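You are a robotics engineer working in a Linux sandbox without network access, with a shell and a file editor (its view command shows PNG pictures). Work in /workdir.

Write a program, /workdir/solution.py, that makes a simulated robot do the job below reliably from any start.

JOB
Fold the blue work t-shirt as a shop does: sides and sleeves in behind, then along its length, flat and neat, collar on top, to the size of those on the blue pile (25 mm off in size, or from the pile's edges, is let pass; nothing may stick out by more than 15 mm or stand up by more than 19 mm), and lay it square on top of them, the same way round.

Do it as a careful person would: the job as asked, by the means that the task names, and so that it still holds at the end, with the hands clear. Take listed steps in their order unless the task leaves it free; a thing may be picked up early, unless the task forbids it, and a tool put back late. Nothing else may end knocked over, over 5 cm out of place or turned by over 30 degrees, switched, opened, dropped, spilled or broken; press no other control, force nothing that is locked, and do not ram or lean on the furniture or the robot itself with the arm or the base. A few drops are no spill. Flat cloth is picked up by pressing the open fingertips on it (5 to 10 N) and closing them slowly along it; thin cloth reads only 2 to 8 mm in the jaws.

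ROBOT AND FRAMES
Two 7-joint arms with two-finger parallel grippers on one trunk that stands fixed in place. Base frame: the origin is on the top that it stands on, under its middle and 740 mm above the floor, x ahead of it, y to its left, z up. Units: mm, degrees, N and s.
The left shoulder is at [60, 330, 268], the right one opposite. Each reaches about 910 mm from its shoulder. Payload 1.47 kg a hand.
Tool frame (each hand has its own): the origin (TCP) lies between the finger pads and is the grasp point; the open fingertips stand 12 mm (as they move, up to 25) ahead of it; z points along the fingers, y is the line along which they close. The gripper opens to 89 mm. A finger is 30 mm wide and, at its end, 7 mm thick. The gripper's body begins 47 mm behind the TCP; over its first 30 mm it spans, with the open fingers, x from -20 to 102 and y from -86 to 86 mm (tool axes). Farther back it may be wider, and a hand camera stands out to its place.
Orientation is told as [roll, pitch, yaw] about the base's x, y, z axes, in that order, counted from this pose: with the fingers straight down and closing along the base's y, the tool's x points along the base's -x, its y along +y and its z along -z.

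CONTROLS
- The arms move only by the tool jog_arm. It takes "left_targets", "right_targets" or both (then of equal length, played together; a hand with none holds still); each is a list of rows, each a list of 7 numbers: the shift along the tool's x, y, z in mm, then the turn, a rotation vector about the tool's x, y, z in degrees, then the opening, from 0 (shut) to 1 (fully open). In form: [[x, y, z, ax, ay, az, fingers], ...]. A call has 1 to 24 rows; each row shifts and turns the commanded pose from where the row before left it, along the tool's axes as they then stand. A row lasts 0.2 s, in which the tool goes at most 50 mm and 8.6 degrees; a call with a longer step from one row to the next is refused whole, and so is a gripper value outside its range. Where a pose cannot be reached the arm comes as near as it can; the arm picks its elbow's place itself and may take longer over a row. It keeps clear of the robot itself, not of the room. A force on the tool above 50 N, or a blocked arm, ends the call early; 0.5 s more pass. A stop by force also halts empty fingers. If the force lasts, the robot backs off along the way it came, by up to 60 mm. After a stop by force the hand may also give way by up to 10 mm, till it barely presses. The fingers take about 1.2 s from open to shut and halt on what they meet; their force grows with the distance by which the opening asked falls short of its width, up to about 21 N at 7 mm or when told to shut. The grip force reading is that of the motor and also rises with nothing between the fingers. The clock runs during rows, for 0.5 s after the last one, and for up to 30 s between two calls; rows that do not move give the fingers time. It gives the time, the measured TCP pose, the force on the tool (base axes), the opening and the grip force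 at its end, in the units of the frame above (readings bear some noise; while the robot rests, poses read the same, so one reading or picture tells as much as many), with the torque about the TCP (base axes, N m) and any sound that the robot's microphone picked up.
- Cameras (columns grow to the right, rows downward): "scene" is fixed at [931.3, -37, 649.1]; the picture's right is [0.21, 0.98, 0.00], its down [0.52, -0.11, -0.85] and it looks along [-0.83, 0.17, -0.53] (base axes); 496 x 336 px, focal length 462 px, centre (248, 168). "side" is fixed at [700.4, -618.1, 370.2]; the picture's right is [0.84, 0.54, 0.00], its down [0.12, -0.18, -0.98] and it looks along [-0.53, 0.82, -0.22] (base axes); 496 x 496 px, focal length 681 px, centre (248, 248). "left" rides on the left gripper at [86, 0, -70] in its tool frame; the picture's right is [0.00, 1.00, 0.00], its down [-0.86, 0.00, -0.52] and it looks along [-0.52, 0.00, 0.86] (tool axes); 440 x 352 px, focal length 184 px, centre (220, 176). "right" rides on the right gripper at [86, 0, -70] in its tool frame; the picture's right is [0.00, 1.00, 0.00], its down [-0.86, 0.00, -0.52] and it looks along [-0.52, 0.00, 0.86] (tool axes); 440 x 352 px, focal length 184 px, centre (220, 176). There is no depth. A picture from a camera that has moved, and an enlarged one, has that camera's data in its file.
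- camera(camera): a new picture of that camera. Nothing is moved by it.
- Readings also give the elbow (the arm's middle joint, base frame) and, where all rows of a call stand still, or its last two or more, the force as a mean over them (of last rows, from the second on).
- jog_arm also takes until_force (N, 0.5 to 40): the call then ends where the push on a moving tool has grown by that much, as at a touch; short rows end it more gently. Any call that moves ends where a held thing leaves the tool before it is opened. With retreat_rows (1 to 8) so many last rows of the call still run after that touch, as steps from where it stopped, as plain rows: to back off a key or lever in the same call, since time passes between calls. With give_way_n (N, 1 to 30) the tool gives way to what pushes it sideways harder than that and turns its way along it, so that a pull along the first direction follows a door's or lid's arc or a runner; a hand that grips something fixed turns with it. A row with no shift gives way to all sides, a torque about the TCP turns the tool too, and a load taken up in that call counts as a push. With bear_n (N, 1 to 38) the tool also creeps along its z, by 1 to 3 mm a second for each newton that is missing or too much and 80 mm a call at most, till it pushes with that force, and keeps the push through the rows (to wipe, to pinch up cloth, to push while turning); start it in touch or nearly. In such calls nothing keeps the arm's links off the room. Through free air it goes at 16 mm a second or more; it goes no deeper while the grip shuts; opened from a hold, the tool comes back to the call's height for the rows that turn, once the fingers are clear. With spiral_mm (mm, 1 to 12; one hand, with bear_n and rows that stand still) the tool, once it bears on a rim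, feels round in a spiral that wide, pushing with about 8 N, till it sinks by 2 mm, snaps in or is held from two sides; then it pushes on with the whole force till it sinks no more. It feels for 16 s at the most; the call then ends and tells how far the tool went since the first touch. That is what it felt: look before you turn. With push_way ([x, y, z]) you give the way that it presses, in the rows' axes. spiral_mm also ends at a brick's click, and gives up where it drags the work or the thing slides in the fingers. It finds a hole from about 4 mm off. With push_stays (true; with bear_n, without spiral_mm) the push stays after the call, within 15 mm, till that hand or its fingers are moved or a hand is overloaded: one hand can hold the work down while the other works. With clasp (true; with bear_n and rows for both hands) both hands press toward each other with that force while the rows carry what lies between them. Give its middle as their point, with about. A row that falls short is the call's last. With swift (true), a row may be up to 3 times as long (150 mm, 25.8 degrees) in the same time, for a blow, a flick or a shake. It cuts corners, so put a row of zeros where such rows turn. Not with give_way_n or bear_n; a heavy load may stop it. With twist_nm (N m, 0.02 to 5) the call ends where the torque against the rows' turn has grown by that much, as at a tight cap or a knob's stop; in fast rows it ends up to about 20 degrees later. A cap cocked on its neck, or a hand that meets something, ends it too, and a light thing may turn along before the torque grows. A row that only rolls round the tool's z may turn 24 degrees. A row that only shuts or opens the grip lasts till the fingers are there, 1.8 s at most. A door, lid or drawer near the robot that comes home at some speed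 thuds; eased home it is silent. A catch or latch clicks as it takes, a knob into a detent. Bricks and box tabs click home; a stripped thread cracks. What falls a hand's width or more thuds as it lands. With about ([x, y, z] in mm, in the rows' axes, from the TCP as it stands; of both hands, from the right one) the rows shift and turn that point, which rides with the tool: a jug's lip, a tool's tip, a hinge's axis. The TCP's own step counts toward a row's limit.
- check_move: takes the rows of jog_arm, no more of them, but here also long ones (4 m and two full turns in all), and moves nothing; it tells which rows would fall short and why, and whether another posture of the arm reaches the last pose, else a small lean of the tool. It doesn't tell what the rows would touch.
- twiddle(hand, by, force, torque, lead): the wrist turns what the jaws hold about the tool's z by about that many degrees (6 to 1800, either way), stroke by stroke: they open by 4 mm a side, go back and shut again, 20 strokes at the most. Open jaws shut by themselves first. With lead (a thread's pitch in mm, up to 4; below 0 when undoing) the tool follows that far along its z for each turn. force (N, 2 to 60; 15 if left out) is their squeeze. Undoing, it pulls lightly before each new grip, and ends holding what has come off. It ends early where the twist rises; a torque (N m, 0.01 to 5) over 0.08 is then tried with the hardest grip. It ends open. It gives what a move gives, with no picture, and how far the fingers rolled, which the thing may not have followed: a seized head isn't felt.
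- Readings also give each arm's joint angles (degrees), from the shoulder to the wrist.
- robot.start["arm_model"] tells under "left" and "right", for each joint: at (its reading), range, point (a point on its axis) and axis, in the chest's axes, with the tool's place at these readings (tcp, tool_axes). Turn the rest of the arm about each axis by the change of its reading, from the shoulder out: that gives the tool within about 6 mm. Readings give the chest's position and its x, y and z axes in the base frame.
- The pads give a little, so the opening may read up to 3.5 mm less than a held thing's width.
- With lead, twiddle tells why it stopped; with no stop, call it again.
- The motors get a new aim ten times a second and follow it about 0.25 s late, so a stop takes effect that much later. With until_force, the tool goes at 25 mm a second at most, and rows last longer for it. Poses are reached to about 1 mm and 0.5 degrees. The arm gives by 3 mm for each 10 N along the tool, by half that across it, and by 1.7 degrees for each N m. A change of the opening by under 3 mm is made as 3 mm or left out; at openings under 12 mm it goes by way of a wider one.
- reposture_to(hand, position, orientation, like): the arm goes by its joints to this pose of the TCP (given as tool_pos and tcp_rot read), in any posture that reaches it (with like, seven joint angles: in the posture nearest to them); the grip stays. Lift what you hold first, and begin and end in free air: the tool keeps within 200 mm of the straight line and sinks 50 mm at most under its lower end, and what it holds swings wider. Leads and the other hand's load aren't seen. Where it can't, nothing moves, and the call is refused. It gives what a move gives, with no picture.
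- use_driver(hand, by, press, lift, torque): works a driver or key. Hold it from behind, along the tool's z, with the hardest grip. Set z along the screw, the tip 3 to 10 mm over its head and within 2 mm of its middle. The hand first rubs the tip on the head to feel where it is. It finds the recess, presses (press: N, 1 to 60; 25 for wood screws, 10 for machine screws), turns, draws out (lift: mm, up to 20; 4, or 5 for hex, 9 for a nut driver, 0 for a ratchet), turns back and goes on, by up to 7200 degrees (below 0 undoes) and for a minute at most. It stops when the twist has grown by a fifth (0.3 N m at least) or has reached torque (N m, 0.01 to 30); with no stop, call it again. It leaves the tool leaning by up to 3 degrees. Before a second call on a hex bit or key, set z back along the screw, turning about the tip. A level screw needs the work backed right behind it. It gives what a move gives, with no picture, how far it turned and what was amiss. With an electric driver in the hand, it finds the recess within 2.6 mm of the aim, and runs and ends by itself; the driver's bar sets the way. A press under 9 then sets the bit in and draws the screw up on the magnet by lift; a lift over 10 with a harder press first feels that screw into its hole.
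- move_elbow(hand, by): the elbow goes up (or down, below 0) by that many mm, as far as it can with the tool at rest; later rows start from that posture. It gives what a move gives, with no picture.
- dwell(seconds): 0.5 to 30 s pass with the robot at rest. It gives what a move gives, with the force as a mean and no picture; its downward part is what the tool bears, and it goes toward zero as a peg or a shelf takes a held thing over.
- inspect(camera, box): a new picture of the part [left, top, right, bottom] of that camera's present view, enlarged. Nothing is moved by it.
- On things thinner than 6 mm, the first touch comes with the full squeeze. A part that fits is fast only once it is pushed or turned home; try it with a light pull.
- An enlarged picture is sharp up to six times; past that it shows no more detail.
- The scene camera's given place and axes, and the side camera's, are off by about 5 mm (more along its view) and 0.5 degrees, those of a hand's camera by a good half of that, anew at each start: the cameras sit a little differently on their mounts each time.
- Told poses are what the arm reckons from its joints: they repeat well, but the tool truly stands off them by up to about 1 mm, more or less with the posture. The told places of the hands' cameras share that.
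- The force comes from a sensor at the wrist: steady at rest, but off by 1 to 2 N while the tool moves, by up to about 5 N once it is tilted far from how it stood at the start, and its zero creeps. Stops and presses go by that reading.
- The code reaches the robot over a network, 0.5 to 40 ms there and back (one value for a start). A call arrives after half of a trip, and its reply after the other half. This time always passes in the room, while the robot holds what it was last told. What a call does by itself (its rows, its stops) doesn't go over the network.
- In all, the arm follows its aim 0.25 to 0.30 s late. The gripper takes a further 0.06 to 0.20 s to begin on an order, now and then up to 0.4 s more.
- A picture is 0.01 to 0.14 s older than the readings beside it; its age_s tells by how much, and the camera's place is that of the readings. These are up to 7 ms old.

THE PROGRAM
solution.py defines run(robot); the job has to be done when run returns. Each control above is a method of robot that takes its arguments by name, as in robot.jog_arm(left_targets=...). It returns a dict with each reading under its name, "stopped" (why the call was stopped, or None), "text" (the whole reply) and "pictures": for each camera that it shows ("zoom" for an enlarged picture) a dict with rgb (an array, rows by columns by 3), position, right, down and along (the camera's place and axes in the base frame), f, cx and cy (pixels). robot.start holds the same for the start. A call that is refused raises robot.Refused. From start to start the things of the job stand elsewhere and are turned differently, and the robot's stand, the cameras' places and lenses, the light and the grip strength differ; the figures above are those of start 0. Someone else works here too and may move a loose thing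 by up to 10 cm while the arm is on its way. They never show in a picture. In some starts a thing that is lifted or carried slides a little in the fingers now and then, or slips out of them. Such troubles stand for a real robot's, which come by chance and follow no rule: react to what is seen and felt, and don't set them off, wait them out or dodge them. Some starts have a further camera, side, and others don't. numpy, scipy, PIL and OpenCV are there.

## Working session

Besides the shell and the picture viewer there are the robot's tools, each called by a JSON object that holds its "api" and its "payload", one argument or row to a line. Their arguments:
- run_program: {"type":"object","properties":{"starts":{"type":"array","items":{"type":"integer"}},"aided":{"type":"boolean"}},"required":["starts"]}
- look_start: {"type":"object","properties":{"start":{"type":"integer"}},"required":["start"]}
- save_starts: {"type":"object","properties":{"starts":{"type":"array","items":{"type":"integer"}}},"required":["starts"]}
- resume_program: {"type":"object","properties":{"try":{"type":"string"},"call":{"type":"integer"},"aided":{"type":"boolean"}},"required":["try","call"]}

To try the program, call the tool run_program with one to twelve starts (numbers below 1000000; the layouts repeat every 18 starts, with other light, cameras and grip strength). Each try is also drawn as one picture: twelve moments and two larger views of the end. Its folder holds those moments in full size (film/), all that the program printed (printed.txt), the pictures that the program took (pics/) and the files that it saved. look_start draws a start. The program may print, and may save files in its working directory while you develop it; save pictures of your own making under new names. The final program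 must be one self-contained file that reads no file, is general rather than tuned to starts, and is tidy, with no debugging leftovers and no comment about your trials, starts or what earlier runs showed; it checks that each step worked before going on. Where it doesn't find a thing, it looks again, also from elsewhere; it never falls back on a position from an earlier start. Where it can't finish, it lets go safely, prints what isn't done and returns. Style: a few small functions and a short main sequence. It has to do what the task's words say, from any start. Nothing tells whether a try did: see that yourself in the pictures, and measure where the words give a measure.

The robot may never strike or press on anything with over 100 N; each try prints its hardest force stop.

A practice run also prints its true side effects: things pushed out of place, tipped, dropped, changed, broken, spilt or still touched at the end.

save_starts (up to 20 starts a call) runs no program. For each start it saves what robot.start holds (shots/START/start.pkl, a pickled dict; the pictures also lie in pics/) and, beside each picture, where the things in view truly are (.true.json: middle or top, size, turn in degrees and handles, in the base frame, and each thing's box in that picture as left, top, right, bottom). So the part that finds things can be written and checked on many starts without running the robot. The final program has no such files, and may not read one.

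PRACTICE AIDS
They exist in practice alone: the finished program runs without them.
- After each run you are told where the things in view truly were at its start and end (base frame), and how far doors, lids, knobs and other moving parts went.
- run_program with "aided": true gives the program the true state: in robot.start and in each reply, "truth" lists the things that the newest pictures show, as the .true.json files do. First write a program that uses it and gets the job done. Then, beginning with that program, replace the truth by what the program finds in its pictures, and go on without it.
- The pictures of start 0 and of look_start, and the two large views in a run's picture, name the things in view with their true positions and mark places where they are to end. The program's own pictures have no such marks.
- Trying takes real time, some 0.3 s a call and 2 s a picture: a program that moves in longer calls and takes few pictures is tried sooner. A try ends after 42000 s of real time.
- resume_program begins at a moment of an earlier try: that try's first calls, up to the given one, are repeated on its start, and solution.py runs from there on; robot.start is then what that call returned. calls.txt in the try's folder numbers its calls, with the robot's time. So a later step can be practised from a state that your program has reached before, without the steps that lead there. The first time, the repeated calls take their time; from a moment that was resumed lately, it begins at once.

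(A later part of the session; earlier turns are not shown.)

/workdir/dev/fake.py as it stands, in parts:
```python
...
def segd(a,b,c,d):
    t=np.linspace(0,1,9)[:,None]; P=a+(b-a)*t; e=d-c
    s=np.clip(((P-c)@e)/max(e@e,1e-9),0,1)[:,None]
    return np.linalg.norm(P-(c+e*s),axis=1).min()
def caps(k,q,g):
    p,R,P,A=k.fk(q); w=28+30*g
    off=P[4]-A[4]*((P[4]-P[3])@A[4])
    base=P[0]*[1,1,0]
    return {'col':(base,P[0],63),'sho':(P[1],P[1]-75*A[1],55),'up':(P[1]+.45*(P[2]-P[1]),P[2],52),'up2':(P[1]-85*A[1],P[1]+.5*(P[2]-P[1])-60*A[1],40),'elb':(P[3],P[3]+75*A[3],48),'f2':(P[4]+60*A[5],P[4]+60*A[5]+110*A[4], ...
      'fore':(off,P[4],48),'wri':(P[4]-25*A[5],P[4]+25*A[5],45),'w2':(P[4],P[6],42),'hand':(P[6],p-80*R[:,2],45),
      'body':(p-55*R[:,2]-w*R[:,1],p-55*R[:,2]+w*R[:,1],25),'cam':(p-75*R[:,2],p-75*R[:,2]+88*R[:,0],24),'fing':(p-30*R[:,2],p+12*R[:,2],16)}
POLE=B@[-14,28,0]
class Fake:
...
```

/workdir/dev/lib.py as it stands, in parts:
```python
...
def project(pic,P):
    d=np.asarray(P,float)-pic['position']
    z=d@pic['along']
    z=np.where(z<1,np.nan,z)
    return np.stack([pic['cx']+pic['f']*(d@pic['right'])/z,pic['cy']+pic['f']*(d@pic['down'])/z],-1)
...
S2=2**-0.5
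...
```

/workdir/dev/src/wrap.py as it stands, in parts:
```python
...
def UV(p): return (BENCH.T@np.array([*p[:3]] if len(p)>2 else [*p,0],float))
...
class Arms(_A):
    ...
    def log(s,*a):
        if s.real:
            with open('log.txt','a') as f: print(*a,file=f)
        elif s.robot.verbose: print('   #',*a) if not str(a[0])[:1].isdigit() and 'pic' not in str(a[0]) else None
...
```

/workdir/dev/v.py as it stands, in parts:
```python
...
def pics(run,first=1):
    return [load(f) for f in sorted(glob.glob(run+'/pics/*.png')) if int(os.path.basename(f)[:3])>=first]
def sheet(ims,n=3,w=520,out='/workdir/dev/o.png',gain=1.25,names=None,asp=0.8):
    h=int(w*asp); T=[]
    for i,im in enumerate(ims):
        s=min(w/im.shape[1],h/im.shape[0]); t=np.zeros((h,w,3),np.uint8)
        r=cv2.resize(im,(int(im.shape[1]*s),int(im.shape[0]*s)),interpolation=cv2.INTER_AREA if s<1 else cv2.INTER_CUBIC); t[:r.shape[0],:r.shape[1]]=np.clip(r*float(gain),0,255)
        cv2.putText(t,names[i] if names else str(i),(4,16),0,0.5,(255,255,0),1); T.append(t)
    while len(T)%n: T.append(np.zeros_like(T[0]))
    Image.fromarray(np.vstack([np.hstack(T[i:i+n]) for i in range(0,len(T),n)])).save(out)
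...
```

View /workdir/dev/o.png

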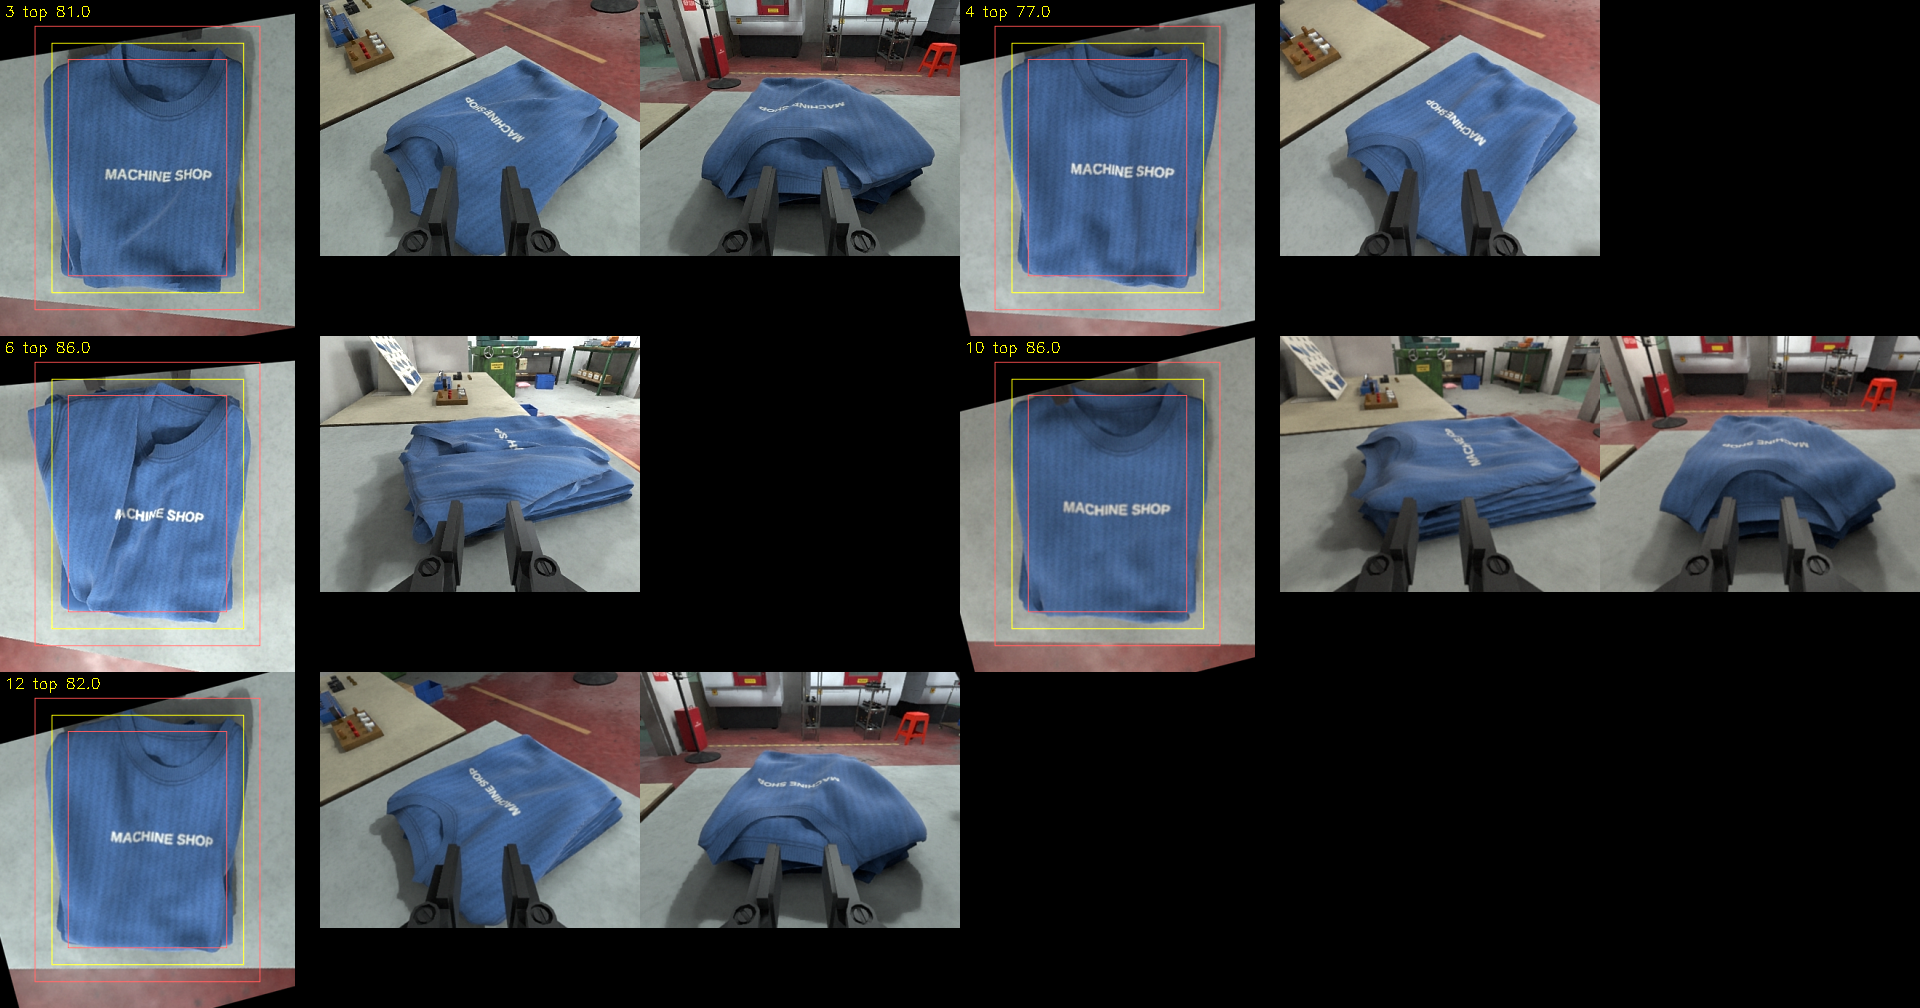

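```bash
cd /workdir; for s in 3 4 5 6 9 10 12 13 16; do echo "== $s"; grep -E "^[0-9]+ (lay_on_pile)" runs/017_start$s/log.txt | sed -n '4,30p' | sed -E 's/ q\[[^]]*\]//g; s/lay_on_pile t[0-9.]* r[0-9]*//; s/F\[[^,]*, [^,]*, /F[/g' | awk '{printf "%s\n",$0}' | cut -c1-170 | head -$([ $s = 6 -o $s = 10 ] && echo 20 || echo 4); done; grep nudge_pile runs/017_start6/log.txt | sed -E 's/\|r.*//' | cut -c1-200; grep -h "short by" runs/017_*/log.txt | sed -E 's/\|l.*q\[[^]]*\]//' | cut -c1-160 | awk '{print $2, $0}' | sort | cut -d' ' -f2- | head -50
```

```text
== 3
72  |l [291, -209, 7] F[0.4] w52.8 |r [243, -65, 8] F[0.3] w52.8  
73  |l [289, -211, 7] F[8.8] w7.5 |r [245, -65, 6] F[8.0] w8.5  
74  |l [323, -285, 7] F[6.2] w7.2 |r [267, -142, 7] F[3.7] w8.1  
77  |l [323, -286, 7] F[6.4] w7.2 |r [267, -142, 7] F[2.8] w22.8  
== 4
62  |l [242, -208, 7] F[1.2] w53.5 |r [193, -62, 7] F[1.1] w53.2  
63  |l [243, -210, 8] F[8.4] w6.4 |r [195, -62, 6] F[8.3] w8.1  
64  |l [277, -303, 8] F[6.8] w6.4 |r [223, -158, 7] F[2.6] w7.3  
67  |l [278, -303, 8] F[6.8] w6.4 |r [223, -159, 6] F[2.5] w23.2  
== 5
72  |l [269, -216, 6] F[0.1] w53.3 |r [220, -74, 7] F[0.7] w54.0  
73  |l [269, -217, 7] F[8.8] w4.1 |r [222, -74, 8] F[8.0] w8.1  
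74  |l [267, -215, 3] F[1.9] w62.5 |r [219, -75, 4] F[3.0] w62.5  
75  |l [266, -216, 7] F[6.6] w4.4 |r [220, -74, 8] F[7.7] w10.0  
== 6
72  |l [284, -219, 7] F[1.9] w53.6 |r [236, -77, 8] F[1.0] w53.6  
73  |l [283, -219, 8] F[8.3] w7.2 |r [238, -78, 8] F[8.2] w6.8  
74  |l [312, -286, 9] F[9.6] w7.2 |r [259, -145, 8] F[6.0] w6.1  
77  |l [312, -287, 9] F[8.2] w7.2 |r [260, -146, 9] F[1.7] w22.8  
78  |l [312, -287, 9] F[8.1] w7.2 |r [261, -149, 16] F[11.0] w23.2  
79  |l [312, -287, 9] F[8.0] w7.2 |r [260, -151, 16] F[11.5] w4.0  
80  |l [312, -286, 10] F[2.3] w22.8 |r [260, -151, 16] F[11.6] w4.0  
81  |l [313, -289, 7] F[9.3] w23.2 |r [260, -151, 16] F[11.6] w4.0  
82  |l [312, -289, 7] F[10.0] w8.0 |r [260, -151, 16] F[11.3] w4.0  
83  |l [549, -157, 396] F[-0.7] w6.8 |r [401, -132, 395] F[-0.8] w3.2  
86  |l [787, 108, 390] F[-1.0] w6.8 |r [637, 91, 390] F[-0.4] w3.2  
89  |l [837, -218, 57] F[1.9] w6.8 |r [686, -241, 57] F[1.6] w3.2  
92  |l [838, -217, 56] F[0.5] w26.8 |r [686, -241, 55] F[2.4] w26.0  
93  |l [814, -255, 145] F[0.1] w26.8 |r [662, -280, 144] F[0.3] w26.4  
94  |l [814, -255, 145] F[0.3] w26.8 |r [400, -299, 221] F[0.4] w26.4  
== 9
72  |l [288, -202, 7] F[0.9] w53.2 |r [251, -78, 9] F[3.1] w53.2  
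73  |l [287, -203, 6] F[9.3] w4.3 |r [252, -77, 8] F[8.1] w5.2  
74  |l [288, -201, 4] F[1.7] w62.4 |r [249, -79, 4] F[4.9] w63.1  
75  |l [290, -202, 7] F[9.9] w4.0 |r [251, -78, 9] F[7.6] w7.2  
== 10
72  |l [282, -211, 8] F[0.8] w53.5 |r [238, -69, 7] F[0.6] w53.1  
73  |l [281, -213, 9] F[9.5] w7.6 |r [240, -68, 7] F[9.1] w7.6  
74  |l [310, -291, 9] F[8.8] w7.6 |r [261, -149, 8] F[5.3] w7.3  
77  |l [310, -291, 9] F[8.9] w7.6 |r [261, -149, 9] F[1.5] w23.1  
78  |l [310, -291, 9] F[8.7] w7.6 |r [264, -155, 17] F[10.5] w23.8  
79  |l [310, -291, 9] F[8.9] w7.6 |r [264, -157, 17] F[11.9] w5.9  
80  |l [310, -293, 10] F[1.5] w23.1 |r [264, -157, 17] F[11.8] w5.9  
81  |l [312, -294, 8] F[9.2] w23.8 |r [264, -157, 17] F[11.6] w5.9  
82  |l [311, -294, 7] F[8.3] w4.3 |r [264, -157, 17] F[11.8] w5.9  
83  |l [551, -157, 394] F[-0.9] w4.3 |r [401, -132, 395] F[-0.4] w5.3  
86  |l [802, 70, 391] F[-0.8] w4.3 |r [652, 63, 386] F[-0.3] w5.3  
89  |l [816, -269, 61] F[0.6] w4.3 |r [664, -261, 61] F[6.5] w5.3  
92  |l [816, -268, 59] F[-0.3] w26.4 |r [664, -260, 63] F[1.2] w26.7  
93  |l [786, -303, 149] F[0.1] w26.4 |r [633, -296, 145] F[0.3] w27.1  
94  |l [786, -303, 149] F[0.0] w26.4 |r [400, -301, 221] F[0.1] w27.1  
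== 12
72  |l [273, -222, 7] F[1.3] w53.7 |r [225, -79, 6] F[0.6] w53.1  
73  |l [272, -224, 9] F[7.0] w7.2 |r [228, -78, 8] F[9.1] w8.7  
74  |l [300, -291, 8] F[7.9] w7.2 |r [246, -149, 8] F[6.9] w8.1  
77  |l [300, -291, 8] F[7.9] w7.2 |r [247, -149, 9] F[0.6] w22.8  
== 13
72  |l [281, -193, 7] F[0.7] w52.8 |r [236, -49, 8] F[1.6] w52.8  
73  |l [280, -192, 6] F[10.0] w3.1 |r [238, -49, 7] F[7.9] w7.9  
74  |l [281, -192, 4] F[1.4] w62.4 |r [234, -49, 4] F[2.4] w61.9  
75  |l [280, -194, 7] F[9.3] w4.8 |r [236, -48, 9] F[8.9] w11.5  
== 16
62  |l [230, -227, 7] F[-0.1] w53.5 |r [188, -83, 7] F[2.1] w53.1  
63  |l [230, -229, 8] F[7.9] w4.3 |r [189, -83, 7] F[8.5] w5.6  
64  |l [229, -225, 4] F[3.5] w62.0 |r [187, -83, 4] F[2.8] w62.7  
65  |l [228, -227, 7] F[8.8] w4.0 |r [188, -81, 8] F[8.3] w10.9  
57 nudge_pile t126.0 r1443 |l [986, -105, 130] F[-0.0, -0.3, -0.2] w26.8 q[-22, 55, -2, 51, 2, 58, 38] 
58 nudge_pile t128.4 r1444 |l [986, -105, 9] F[-0.0, -0.1, 0.2] w13.1 q[-21, 64, -2, 56, 2, 45, 38] 
59 nudge_pile t131.3 r1460 |l [914, -127, 7] F[0.4, -0.1, 0.6] w13.1 q[-16, 50, -3, 82, 2, 32, 43] 
60 nudge_pile t133.5 r1461 |l [931, -120, 139] F[-0.0, -0.1, 0.1] w13.1 q[-18, 42, -2, 73, 0, 49, 42] 
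88 check t178.9 r2252   ached as far as the arm can: row 6 (row 6: the arm would meet the robot's body; short by 12.0 mm and 3.0 degrees) right_tool_pos: [484.3
98 check t172.1 r1896   ached as far as the arm can: row 7 (row 7: the arm would meet the robot's body; short by 12.0 mm and 3.0 degrees) right_tool_pos: [484.7
98 check t173.5 r2148   ached as far as the arm can: row 7 (row 7: the arm would meet the robot's body; short by 12.0 mm and 3.0 degrees) right_tool_pos: [483.2
33 fold_wall_side t65.3 r903   hed as far as the arm can: row 14 (row 14: the arm would meet the robot's body; short by 14.0 mm and 1.0 degrees) left joints all
33 fold_wall_side t66.2 r959   hed as far as the arm can: row 14 (row 14: the arm would meet the robot's body; short by 18.0 mm and 1.0 degrees) left joints all
33 fold_wall_side t66.8 r913   hed as far as the arm can: row 14 (row 14: the arm would meet the robot's body; short by 14.0 mm and 1.0 degrees) left joints all
33 fold_wall_side t67.9 r901   hed as far as the arm can: row 14 (row 14: the arm would meet the robot's body; short by 16.0 mm and 1.0 degrees) left joints all
33 fold_wall_side t70.8 r1008   hed as far as the arm can: row 14 (row 14: the arm would meet the robot's body; short by 14.0 mm and 1.0 degrees) left joints al
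33 fold_wall_side t71.1 r1022   hed as far as the arm can: row 14 (row 14: the arm would meet the robot's body; short by 16.0 mm and 1.0 degrees) left joints al
33 fold_wall_side t74.5 r1099   hed as far as the arm can: row 14 (row 14: the arm would meet the robot's body; short by 14.0 mm and 1.0 degrees) left joints al
33 fold_wall_side t74.5 r1134   hed as far as the arm can: row 14 (row 14: the arm would meet the robot's body; short by 14.0 mm and 1.0 degrees) left joints al
33 fold_wall_side t74.9 r1078   hed as far as the arm can: row 14 (row 14: the arm would meet the robot's body; short by 14.0 mm and 1.0 degrees) left joints al
33 fold_wall_side t78.7 r1100   hed as far as the arm can: row 14 (row 14: the arm would meet the robot's body; short by 16.0 mm and 1.0 degrees) left joints al
33 fold_wall_side t79.2 r1126   hed as far as the arm can: row 14 (row 14: the arm would meet the robot's body; short by 14.0 mm and 1.0 degrees) left joints al
33 fold_wall_side t79.2 r1233   hed as far as the arm can: row 14 (row 14: the arm would meet the robot's body; short by 14.0 mm and 1.0 degrees) left joints al
35 fold_wall_side t68.0 r939   ached as far as the arm can: row 1 (row 1: the arm would meet the robot's body; short by 35.0 mm and 0.0 degrees) left joints all
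35 fold_wall_side t68.9 r988   ached as far as the arm can: row 1 (row 1: the arm would meet the robot's body; short by 31.0 mm and 0.0 degrees) left joints all
35 fold_wall_side t69.5 r935   ached as far as the arm can: row 1 (row 1: the arm would meet the robot's body; short by 34.0 mm and 0.0 degrees) left joints all
35 fold_wall_side t69.8 r933   ached as far as the arm can: row 1 (row 1: the arm would meet the robot's body; short by 32.0 mm and 0.0 degrees) left joints all
35 fold_wall_side t72.7 r1040   ached as far as the arm can: row 1 (row 1: the arm would meet the robot's body; short by 32.0 mm and 0.0 degrees) left joints al
35 fold_wall_side t74.0 r1065   ached as far as the arm can: row 1 (row 1: the arm would meet the robot's body; short by 34.0 mm and 0.0 degrees) left joints al
35 fold_wall_side t76.8 r1104   ached as far as the arm can: row 1 (row 1: the arm would meet the robot's body; short by 31.0 mm and 0.0 degrees) left joints al
35 fold_wall_side t76.8 r1120   ached as far as the arm can: row 1 (row 1: the arm would meet the robot's body; short by 32.0 mm and 0.0 degrees) left joints al
35 fold_wall_side t77.4 r1164   ached as far as the arm can: row 1 (row 1: the arm would meet the robot's body; short by 35.0 mm and 0.0 degrees) left joints al
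35 fold_wall_side t81.7 r1129   ached as far as the arm can: row 1 (row 1: the arm would meet the robot's body; short by 35.0 mm and 0.0 degrees) left joints al
35 fold_wall_side t81.9 r1264   ached as far as the arm can: row 1 (row 1: the arm would meet the robot's body; short by 35.0 mm and 0.0 degrees) left joints al
35 fold_wall_side t82.0 r1160   ached as far as the arm can: row 1 (row 1: the arm would meet the robot's body; short by 34.0 mm and 0.0 degrees) left joints al
```

```bash
cd /workdir; grep -E "^[0-9]+ " runs/015_start7/log.txt | sed -E 's/ q\[[^]]*\]//g' | cut -c1-170 | head -12; grep -E "^[0-9]+ " runs/016_start7/log.txt | sed -E 's/ q\[[^]]*\]//g' | cut -c1-170 | head -12; sed -n 1,200p dev/src/expD.py | head -70
```

```text
1 D pinch t95.7 r2 |l [630, -47, 305] F[0.5, -0.6, -1.0] w26.8 |r [210, -22, 110] F[0.1, -0.1, -0.3] w26.0 
2 D pinch t97.3 r3 |l [380, -205, 110] F[-0.8, -0.2, -0.2] w26.8 |r [210, -22, 110] F[0.3, -0.0, 0.1] w26.0 
3 D pinch t98.8 r7 |l [282, -203, 9] F[-0.8, 0.8, -0.2] w53.6 |r [230, -22, 8] F[0.0, 0.0, -0.3] w53.2 
4 D pinch t103.0 r76 |l [282, -204, 6] F[-0.7, 0.0, 6.9] w7.6 |r [233, -21, 5] F[-0.1, -0.2, 7.8] w8.0 
5 D drag t104.2 r101 |l [325, -328, 6] F[-0.6, 0.6, 2.6] w7.2 |r [264, -147, 5] F[-0.1, 0.9, 3.0] w8.0 
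7 D regrip t105.3 r123 |l [325, -328, 6] F[-0.8, 0.8, 2.8] w7.2 |r [263, -148, 5] F[0.2, 0.1, 2.6] w22.8 
8 D regrip t107.3 r160 |l [325, -329, 6] F[-0.8, 1.1, 2.8] w7.2 |r [266, -151, 17] F[0.3, 0.4, -1.2] w22.8 
10 D regrip t108.9 r191 |l [325, -329, 6] F[-0.9, 1.2, 2.8] w7.2 |r [266, -151, 17] F[0.1, 0.1, -1.4] w8.0 
11 D regrip t110.0 r210 |l [325, -329, 6] F[-0.6, 0.3, 2.7] w22.8 |r [266, -151, 17] F[0.1, 0.1, -1.6] w8.0 
12 D regrip t111.5 r234 |l [326, -333, 11] F[0.4, 0.2, -0.5] w23.2 |r [266, -151, 17] F[0.1, 0.1, -1.5] w8.0 
13 D regrip t113.6 r269 |l [325, -333, 10] F[0.8, -0.1, 0.5] w5.2 |r [266, -151, 17] F[0.1, 0.2, -1.6] w8.0 
16 D lift t116.8 r318 |l [595, -165, 400] F[0.1, -0.4, -1.1] w4.8 |r [401, -131, 400] F[0.1, -0.0, -2.3] w7.6 
1 D pinch t96.0 r2 |l [630, -47, 305] F[0.8, -0.5, -1.1] w26.8 |r [223, -52, 109] F[0.1, -0.2, -0.3] w26.0 
2 D pinch t97.5 r3 |l [376, -175, 111] F[-0.8, 0.4, -0.2] w26.8 |r [223, -52, 110] F[-0.0, -0.3, -0.3] w26.0 
3 D pinch t99.9 r20 |l [278, -174, 8] F[-0.8, -0.1, 1.2] w53.6 |r [242, -52, 8] F[0.4, -0.1, -0.2] w53.2 
4 D pinch t104.4 r98 |l [277, -175, 8] F[-1.6, 0.8, 9.5] w8.0 |r [244, -52, 6] F[-0.8, -0.8, 8.9] w6.8 
5 D drag t105.6 r120 |l [312, -272, 8] F[-1.0, 2.1, 6.5] w7.6 |r [272, -153, 7] F[-0.1, 0.8, 3.2] w6.4 
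7 D regrip t106.8 r141 |l [312, -272, 9] F[-1.3, 1.8, 6.3] w7.6 |r [271, -153, 7] F[0.1, 0.4, 3.6] w23.2 
8 D regrip t108.5 r169 |l [312, -272, 9] F[-1.4, 1.8, 6.1] w7.6 |r [273, -156, 16] F[-0.6, 0.1, 2.1] w23.6 
10 D regrip t109.9 r193 |l [312, -272, 9] F[-1.3, 1.8, 6.1] w7.6 |r [274, -156, 16] F[-0.3, -0.1, 2.4] w6.8 
11 D regrip t112.0 r228 |l [312, -272, 10] F[-0.4, 0.4, 0.4] w22.4 |r [274, -156, 16] F[-0.3, -0.1, 2.5] w6.8 
12 D regrip t113.5 r254 |l [313, -276, 8] F[1.3, 0.6, 11.0] w22.8 |r [274, -156, 16] F[-0.1, -0.3, 2.4] w6.8 
13 D regrip t115.1 r281 |l [313, -276, 8] F[0.2, 0.8, 10.7] w7.2 |r [274, -156, 16] F[-0.4, -0.1, 2.2] w6.8 
14 D lift t118.0 r327 |l [527, -151, 396] F[-0.1, -0.6, -1.0] w6.4 |r [399, -131, 398] F[0.1, 0.1, -2.2] w6.4 
def wrist(hand,pose):
    z=pose[1][:,2]; D=pose[0]-269*z-[*BASE[hand],268]; al=D@z
    return np.hypot(al,np.linalg.norm(D-al*z)-76)
def pinch2(a,spots,jaws,force,above=90,n=4):
    a.move(**{h:[tips_at(p,above,R,jaws),tips_at(p,8,R,jaws)] for h,(p,R) in spots.items()})
    a.rows({h:[[0,0,0,0,0,0,g] for g in np.linspace(jaws,0,n+1)] for h in spots},bear_n=force)
def hold(right,height,way,span,leans,tilt=0,roll=0,kink=0):
    R=Rotation.from_euler('ZYX',[way,-tilt,roll],degrees=True).as_matrix()
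    r=np.array([*right,height]); l=r+span*R[:,0]
    K=Rotation.from_euler('z',kink,degrees=True).as_matrix()
    return {'left':tips_at(l[:2],l[2],R@facing(0,(leans[0],0))),'right':tips_at(r[:2],r[2],K@R@facing(0,(leans[1],0)))}
def stepD(a,V):
    way=15.5; e,n=unit(way),unit(way+90); pc,rot=np.array([785.,-112]),-6
    pl=V['s']*e+(-309.5+V['il'])*n; pr=V['s']*e+(-45-V['ir'])*n; S=np.linalg.norm(pl-pr); y0=way-90
    a.mark('D pinch')
    Rl=facing(y0,V['ll']*unit(y0)); Rr=facing(y0,V['lr']*unit(y0))
    a.reposture('right',tips_at(pr+[-20,0],110,Rr),V['swr'])
    a.reposture('left',tips_at(pl+[100,0],110,Rl),V['swl'])
    pinch2(a,{'left':(pl,Rl),'right':(pr,Rr)},V['jaws'],V['force'],n=V['n'])
    a.mark('D drag'); S+=V['dten']
    r=pr+V['drag']; y1=V['y1']; LL,LR=V['leans']
    carry(a,[hold(r,9,y1,S,(V['ll'],V['lr']))])
    a.mark('D regrip'); a.picture('scene')
    a.move(right=[(None,None,.26)])
    a.move(right=[(*hold(r+V['inr']*unit(y1),V['rh']+15*np.sin(np.radians(LR)),y1,S,(LL,LR))['right'][:2],None)])
    a.picture('right')
    a.move(right=[(None,None,0)])
    a.move(left=[(None,None,.26)])
    a.move(left=[(*hold(r+V['inl']*unit(y1),V['rh']+15*np.sin(np.radians(LL)),y1,S,(LL,LR))['left'][:2],None)])
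    a.move(left=[(None,None,0)])
    S+=V['inl']-V['inr']+V['dten2']; r=r+V['inr']*unit(y1)
    a.mark('D lift')
    L=(LL,LR)
    carry(a,[hold(r+[20,0],130,y1+8,S,L),hold(r+[70,0],270,y1+28,S,L),hold((400,-130),400,-10,S,L)])
    a.picture('scene'); a.picture('side'); a.mark('D over')
    x,y=unit(rot),unit(rot+90); fin=pc-(135-V['ir']-V['inr']+V['bias'])*x-(174-26)*y
    def peel(d,phi,alpha=90,extra=0,kink=0,roll=0,back=0):
        m=unit(rot+90+phi); c,s=np.cos(np.radians(alpha)),np.sin(np.radians(alpha))
        line=x+np.sin(np.radians(phi))*(1-c)*m; tilt=np.degrees(np.arcsin(np.sin(np.radians(phi))*s))
        return hold(fin+d*(1-c)*m-back*y,56+d*s,heading(line),S,(LL,LR+extra),tilt,roll,kink)
    path=lambda P:[peel(V['top']-S/2*np.sin(np.radians(P)),P,90,V['extra'],V['kink']),peel(240,P*.9,85,V['extra']*.7,V['kink']*.7),peel(160,P*.7,80,V['extra']*.5),peel(70,P*.4,75,V['extra']*.5),peel(0,0,90,V['extra']*.4,roll=V['roll'])]
    P=next((p for p in np.arange(V['phi'],25,.5) if max(wrist('right',q['right']) for q in path(p)[:-1])<625),25)
    top,*rest=path(P); a.log('phi',P,[[round(wrist(h,q[h])) for q in path(P)] for h in HANDS])
    if not a.real: print('phi',P,[[round(wrist(h,q[h])) for q in path(P)] for h in HANDS])
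    carry(a,[hold((520,-20),405,0,S,L),top])
    a.picture('scene'); a.picture('side'); a.mark('D drape')
    carry(a,rest,step=V['dstep'])
    a.mark('D off')
    a.move(**{h:[(None,None,.3)] for h in HANDS})
    a.move(**{h:[(a.pose(h)[0]+[*(-25*y),12],None,None),(a.pose(h)[0]+[*(-35*y-20*x),90],None,None)] for h in HANDS})
    a.move(left=[view(pc+[0,-20],430,-30)],right=[tips_at((400,-330),200,facing(0,(40,0)),1)]); a.picture('left')
    heights(a,pc,rot)
def heights(a,pc,rot):
    for d in ((-70,-90),(70,-90),(70,30),(-70,30)):
        a.move(left=[view(pc+d,300,-30)]); a.call('inspect',camera='left',box=[60,30,380,286])
V=dict(s=220,rh=3,il=68,ir=70,ll=-20,lr=12,jaws=.6,force=8,n=5,dten=2,dten2=5,swl=25,swr=22,drag=[30,-100],y1=-72,leans=(15,58),inr=4,inl=0,phi=0,top=332,extra=12,kink=10,bias=6,roll=0,dstep=48)
def run(robot):
    a=Dev(robot); a.log(V); stepD(a,V)
```

```bash
cd /workdir; for s in 3 4 12; do echo "== $s"; grep -E "^[0-9]+ (lay_on_pile)" runs/017_start$s/log.txt | sed -n '8,15p' | sed -E 's/ q\[[^]]*\]//g; s/lay_on_pile t[0-9.]* r[0-9]*//; s/F\[[^,]*, [^,]*, /F[/g' | cut -c1-170; done; cd dev; python3 - <<'E'
from v import *
ims=[];names=[]
for s in (6,10,4):
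    P=[p for p in pics(f'/workdir/runs/017_start{s}') if 'scene' in p['name'] or 'side' in p['name']]
    print(s,[p['name'] for p in P])
    P=[p for p in P if 'scene' in p['name']]
    ims+=[p['rgb'] for p in P[:4]]; names+=[f"{s} {p['name']}" for p in P[:4]]
sheet(ims,4,480,names=names,asp=.68)
E
```

```text
== 3
78  |l [323, -286, 7] F[6.0] w7.2 |r [270, -146, 16] F[6.3] w23.1  
79  |l [323, -286, 7] F[6.2] w7.2 |r [270, -147, 16] F[6.2] w6.0  
80  |l [324, -286, 8] F[2.8] w22.8 |r [270, -147, 16] F[6.3] w6.0  
81  |l [324, -287, 8] F[9.0] w23.1 |r [270, -147, 16] F[6.2] w6.0  
82  |l [323, -288, 7] F[7.7] w6.8 |r [270, -147, 16] F[5.9] w6.0  
83  |l [554, -157, 396] F[-0.6] w6.4 |r [400, -133, 397] F[-0.7] w5.6  
86  |l [809, 77, 390] F[-0.5] w6.4 |r [653, 62, 387] F[-0.8] w5.2  
89  |l [840, -257, 57] F[1.9] w6.4 |r [687, -265, 62] F[4.3] w5.6  
== 4
68  |l [278, -303, 8] F[6.5] w6.4 |r [226, -160, 16] F[6.6] w23.2  
69  |l [278, -303, 8] F[6.7] w6.4 |r [226, -162, 16] F[5.6] w6.4  
70  |l [277, -303, 9] F[2.3] w23.2 |r [226, -162, 16] F[5.8] w6.4  
71  |l [280, -306, 8] F[9.1] w23.2 |r [226, -162, 16] F[5.8] w6.4  
72  |l [280, -306, 8] F[9.1] w7.3 |r [226, -162, 16] F[5.7] w6.4  
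73  |l [557, -156, 394] F[-0.9] w6.4 |r [400, -131, 399] F[-0.4] w5.9  
76  |l [795, 92, 390] F[-0.8] w6.4 |r [637, 89, 385] F[0.8] w5.9  
79  |l [800, -241, 58] F[1.3] w6.4 |r [646, -239, 59] F[3.5] w6.4  
== 12
78  |l [301, -291, 8] F[7.6] w7.2 |r [248, -152, 16] F[12.8] w22.8  
79  |l [301, -291, 8] F[7.7] w7.2 |r [248, -153, 16] F[13.1] w7.2  
80  |l [299, -292, 10] F[1.3] w22.8 |r [248, -153, 16] F[13.1] w7.2  
81  |l [302, -294, 7] F[11.1] w23.1 |r [248, -153, 16] F[13.1] w7.2  
82  |l [301, -294, 7] F[8.4] w7.2 |r [248, -153, 16] F[13.3] w7.2  
83  |l [552, -157, 395] F[-0.5] w6.9 |r [402, -134, 394] F[0.5] w6.3  
86  |l [808, 61, 393] F[-0.6] w6.9 |r [655, 61, 384] F[0.8] w6.3  
89  |l [816, -273, 56] F[1.2] w6.9 |r [662, -263, 63] F[7.5] w6.9  
6 ['095_scene', '096_side', '105_scene', '106_side', '108_scene', '109_side', '111_scene', '112_side']
10 ['096_scene', '097_side', '106_scene', '107_side', '109_scene', '110_side', '112_scene', '113_side']
4 ['083_scene', '084_side', '094_scene', '095_side', '097_scene', '098_side', '100_scene', '101_side']
```

View /workdir/dev/o.png

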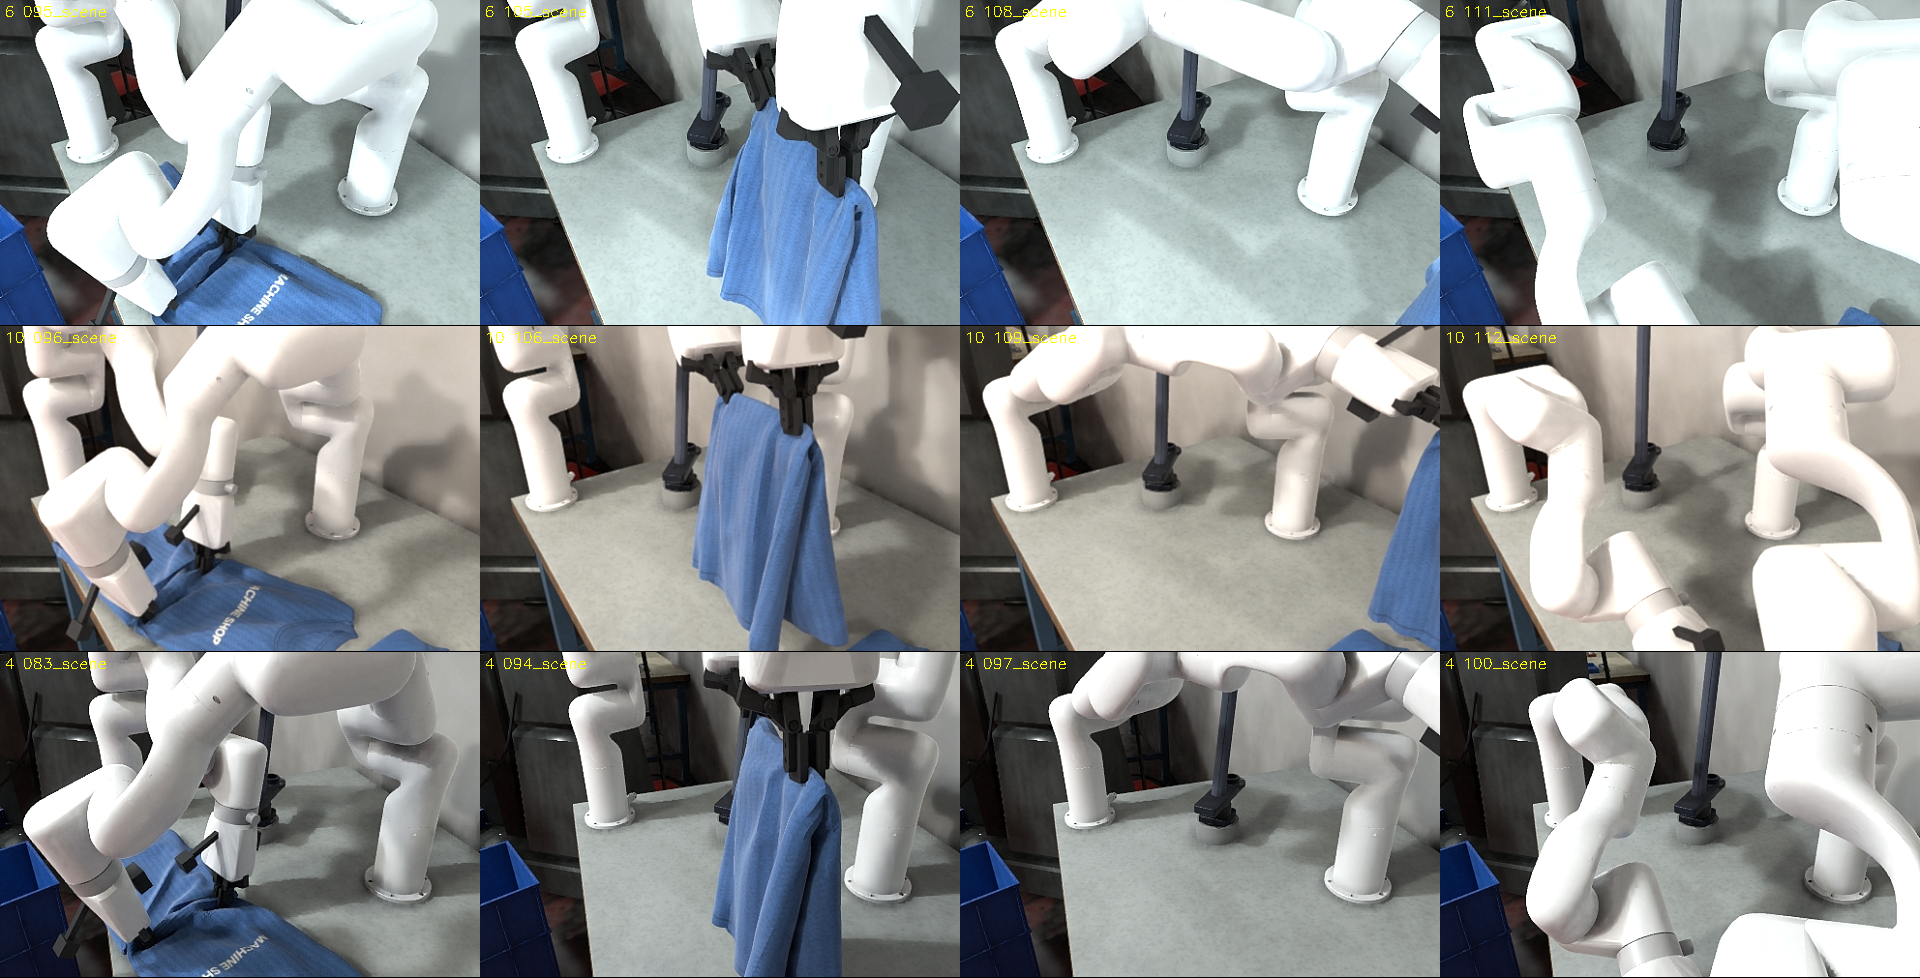

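```bash
cd /workdir/dev; python3 - <<'E'
from v import *
import re
ims=[];names=[]
for s in (2,5,9,13,16,3,4,6,10,12):
    r=f'/workdir/runs/017_start{s}'
    L=[l for l in open(r+'/log.txt') if re.match(r'\d+ lay_on',l)]
    tl=eval(re.search(r'\|l (\[.*?\])',L[3]).group(1)); tr=eval(re.search(r'\|r (\[.*?\])',L[3]).group(1))
    P=[p for p in pics(r) if 'left' in p['name'] and p['position'][2]<300 and UV(p['position'])[0]<400 and UV(p['position'])[0]>150 and UV(p['position'])[1]<-200]
    p=P[0]; im=p['rgb'].copy()
    for t in (tl,tr):
        c=project(p,np.array([(t[0]-t[1])*S2,(t[0]+t[1])*S2,8])); cv2.circle(im,tuple(np.int32(c)),3,(255,0,0),1)
    ims.append(im[40:260,60:380]); names.append(f"{s} "+re.search(r' w([\d.]+)',L[4]).group(1))
sheet(ims,5,384,names=names,asp=.69)
E
```

```text
(no output)
```

View /workdir/dev/o.png

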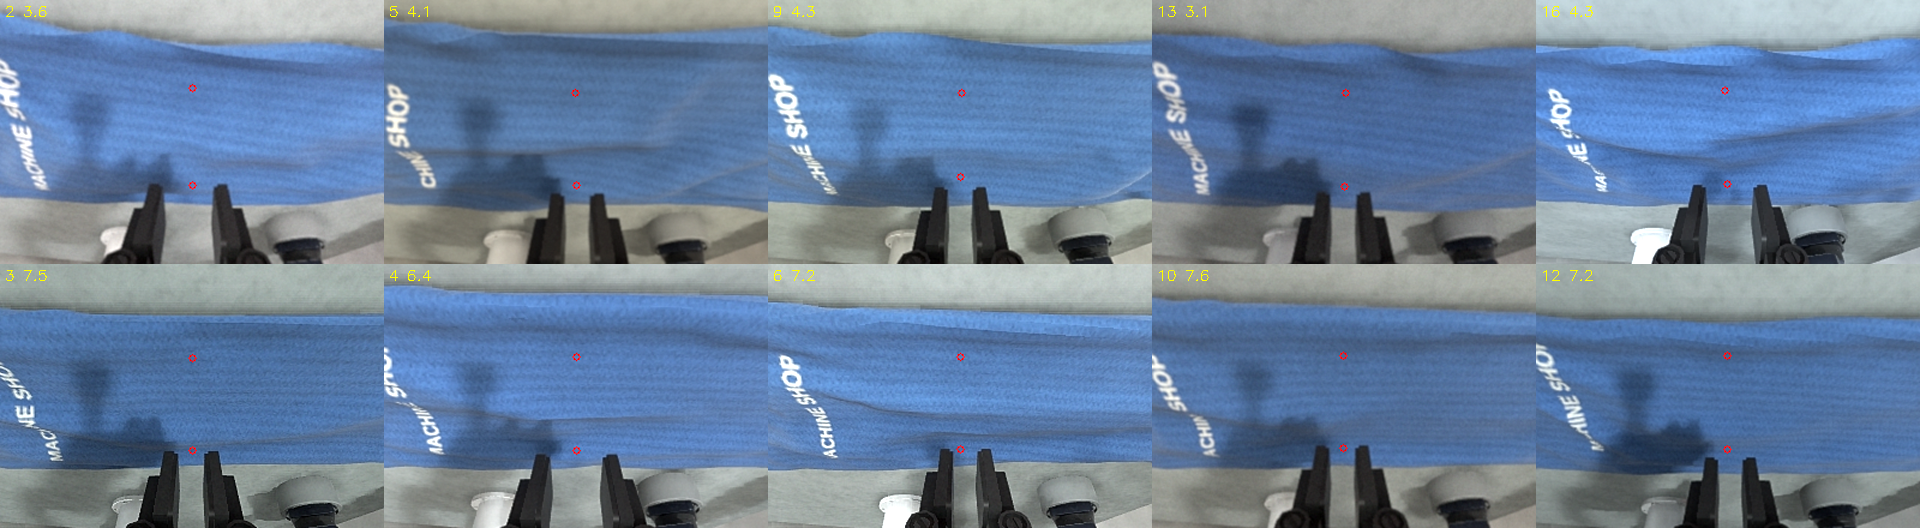

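```bash
cd /workdir/dev; ls; cat lib.py | head -60; grep -l -i "sweep\|stereo" *.py
```

```text
e1.py
e2.py
e3.py
fake.py
fake2.py
fin.py
fitctl.py
keys.py
lib.py
m_left.png
m_right.png
m_scene.png
mk.sh
mont.py
o.png
o1.png
o2.png
o3.png
scan.py
show.sh
src
st.py
t1.py
t2.py
tv.py
v.py
import numpy as np, cv2, pickle
from scipy.spatial.transform import Rotation as Rot
from PIL import Image
DOWN=np.diag([-1.,1.,-1.])
HANDS=('left','right')
def ori(roll=0,pitch=0,yaw=0):
    return Rot.from_euler('xyz',[roll,pitch,yaw],degrees=True).as_matrix()@DOWN
def rpy(R):
    return Rot.from_matrix(R@DOWN).as_euler('xyz',degrees=True)
class Arms:
    def __init__(s,robot):
        s.r=robot; s.last=robot.start; s.grip={h:min(1,robot.start[h+'_gripper_width']/88.9) for h in HANDS}
        s.n=0
    def pose(s,h):
        return np.array(s.last[h+'_tool_pos'],float), ori(*s.last[h+'_tcp_rot'])
    def take(s,rep):
        s.n+=1
        if 'left_tool_pos' in rep: s.last=rep
        if rep.get('stopped'): print('STOP',rep['stopped'])
        return rep
    def path(s,left=None,right=None,step=45,turn=8,**kw):
        """left/right: lists of (p,R,grip) of equal length"""
        ways={h:w for h,w in (('left',left),('right',right)) if w}
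        cur={h:(*s.pose(h),s.grip[h]) for h in ways}
        rows={h:[] for h in ways}
        for i in range(len(next(iter(ways.values())))):
            n=1; seg={}
            for h,w in ways.items():
                p0,R0,g0=cur[h]; p,R,g=w[i]
                p=p0 if p is None else np.array(p,float); R=R0 if R is None else R; g=g0 if g is None else g
                rv=Rot.from_matrix(R0.T@R).as_rotvec(degrees=True)
                n=max(n,int(np.ceil(np.linalg.norm(p-p0)/step)),int(np.ceil(np.linalg.norm(rv)/turn)))
                seg[h]=(p0,R0,g0,p,R,g,rv)
            for h,(p0,R0,g0,p,R,g,rv) in seg.items():
                for k in range(n):
                    Rk=R0@Rot.from_rotvec(rv*k/n,degrees=True).as_matrix()
                    rows[h].append([*(Rk.T@(p-p0)/n),*(rv/n),g0+(g-g0)*(k+1)/n])
                cur[h]=(p,R,g)
        N=len(next(iter(rows.values())))
        for a in range(0,N,24):
            rep=s.take(s.r.jog_arm(**{h+'_targets':[[float(x) for x in r] for r in rows[h][a:a+24]] for h in rows},**kw))
            for h in rows: s.grip[h]=rows[h][a:a+24][-1][6]
            if rep.get('stopped'): break
        return rep
    def go(s,left=None,right=None,**kw):
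        return s.path([left] if left else None,[right] if right else None,**kw)
    def pic(s,cam):
        rep=s.take(s.r.camera(camera=cam)); return rep['pictures'][cam]
    def show(s,tag=''):
        l=s.last
        print(tag,'n',s.n,'t',l['time'],*[f"\n   {h}: {l[h+'_tool_pos']} {l[h+'_tcp_rot']} F{l[h+'_wrist_force']} w{l[h+'_gripper_width']} g{l[h+'_grasp_force']} q{l[h+'_joint angles']}" for h in HANDS])
def project(pic,P):
    d=np.asarray(P,float)-pic['position']
    z=d@pic['along']
    z=np.where(z<1,np.nan,z)
    return np.stack([pic['cx']+pic['f']*(d@pic['right'])/z,pic['cy']+pic['f']*(d@pic['down'])/z],-1)
def backproject(pic,uv,z=0):
    uv=np.asarray(uv,float)
    d=pic['along']+((uv[...,:1]-pic['cx'])*pic['right']+(uv[...,1:]-pic['cy'])*pic['down'])/pic['f']
    return pic['position']+d*((z-pic['position'][2])/d[...,2:])
```

```bash
cd /workdir/dev; python3 - <<'E'
from fake import *
f=Fake(2,0)
for name,q in (('fail',[71,-20,38,164,7,52,47]),('011 Bend',[90,-16,19,171,18,28,38]),('011 Aend',[64,-23,48,170,40,35,30]),('011 C air',[62,-50,22,145,20,92,14]),('011 Aup',[66,-46,36,163,32,65,31])):
    C=caps(f.k['right'],np.array(q,float),0)
    print(name,{n:round(segd(a,b,POLE,POLE+[0,0,900])-20-r) for n,(a,b,r) in C.items() if segd(a,b,POLE,POLE+[0,0,900])-20-r<60})
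E
```

```text
fail {'f2': 40, 'w2': 34, 'hand': 31, 'cam': 58}
011 Bend {'w2': 36, 'hand': 33, 'body': 39, 'cam': 31}
011 Aend {'f2': 41, 'w2': 40, 'hand': 37, 'body': 38, 'cam': 49}
011 C air {'f2': -10, 'w2': 56, 'hand': 53, 'body': 58, 'cam': 60}
011 Aup {'f2': 0, 'w2': 39, 'hand': 36, 'body': 37, 'cam': 48}
```

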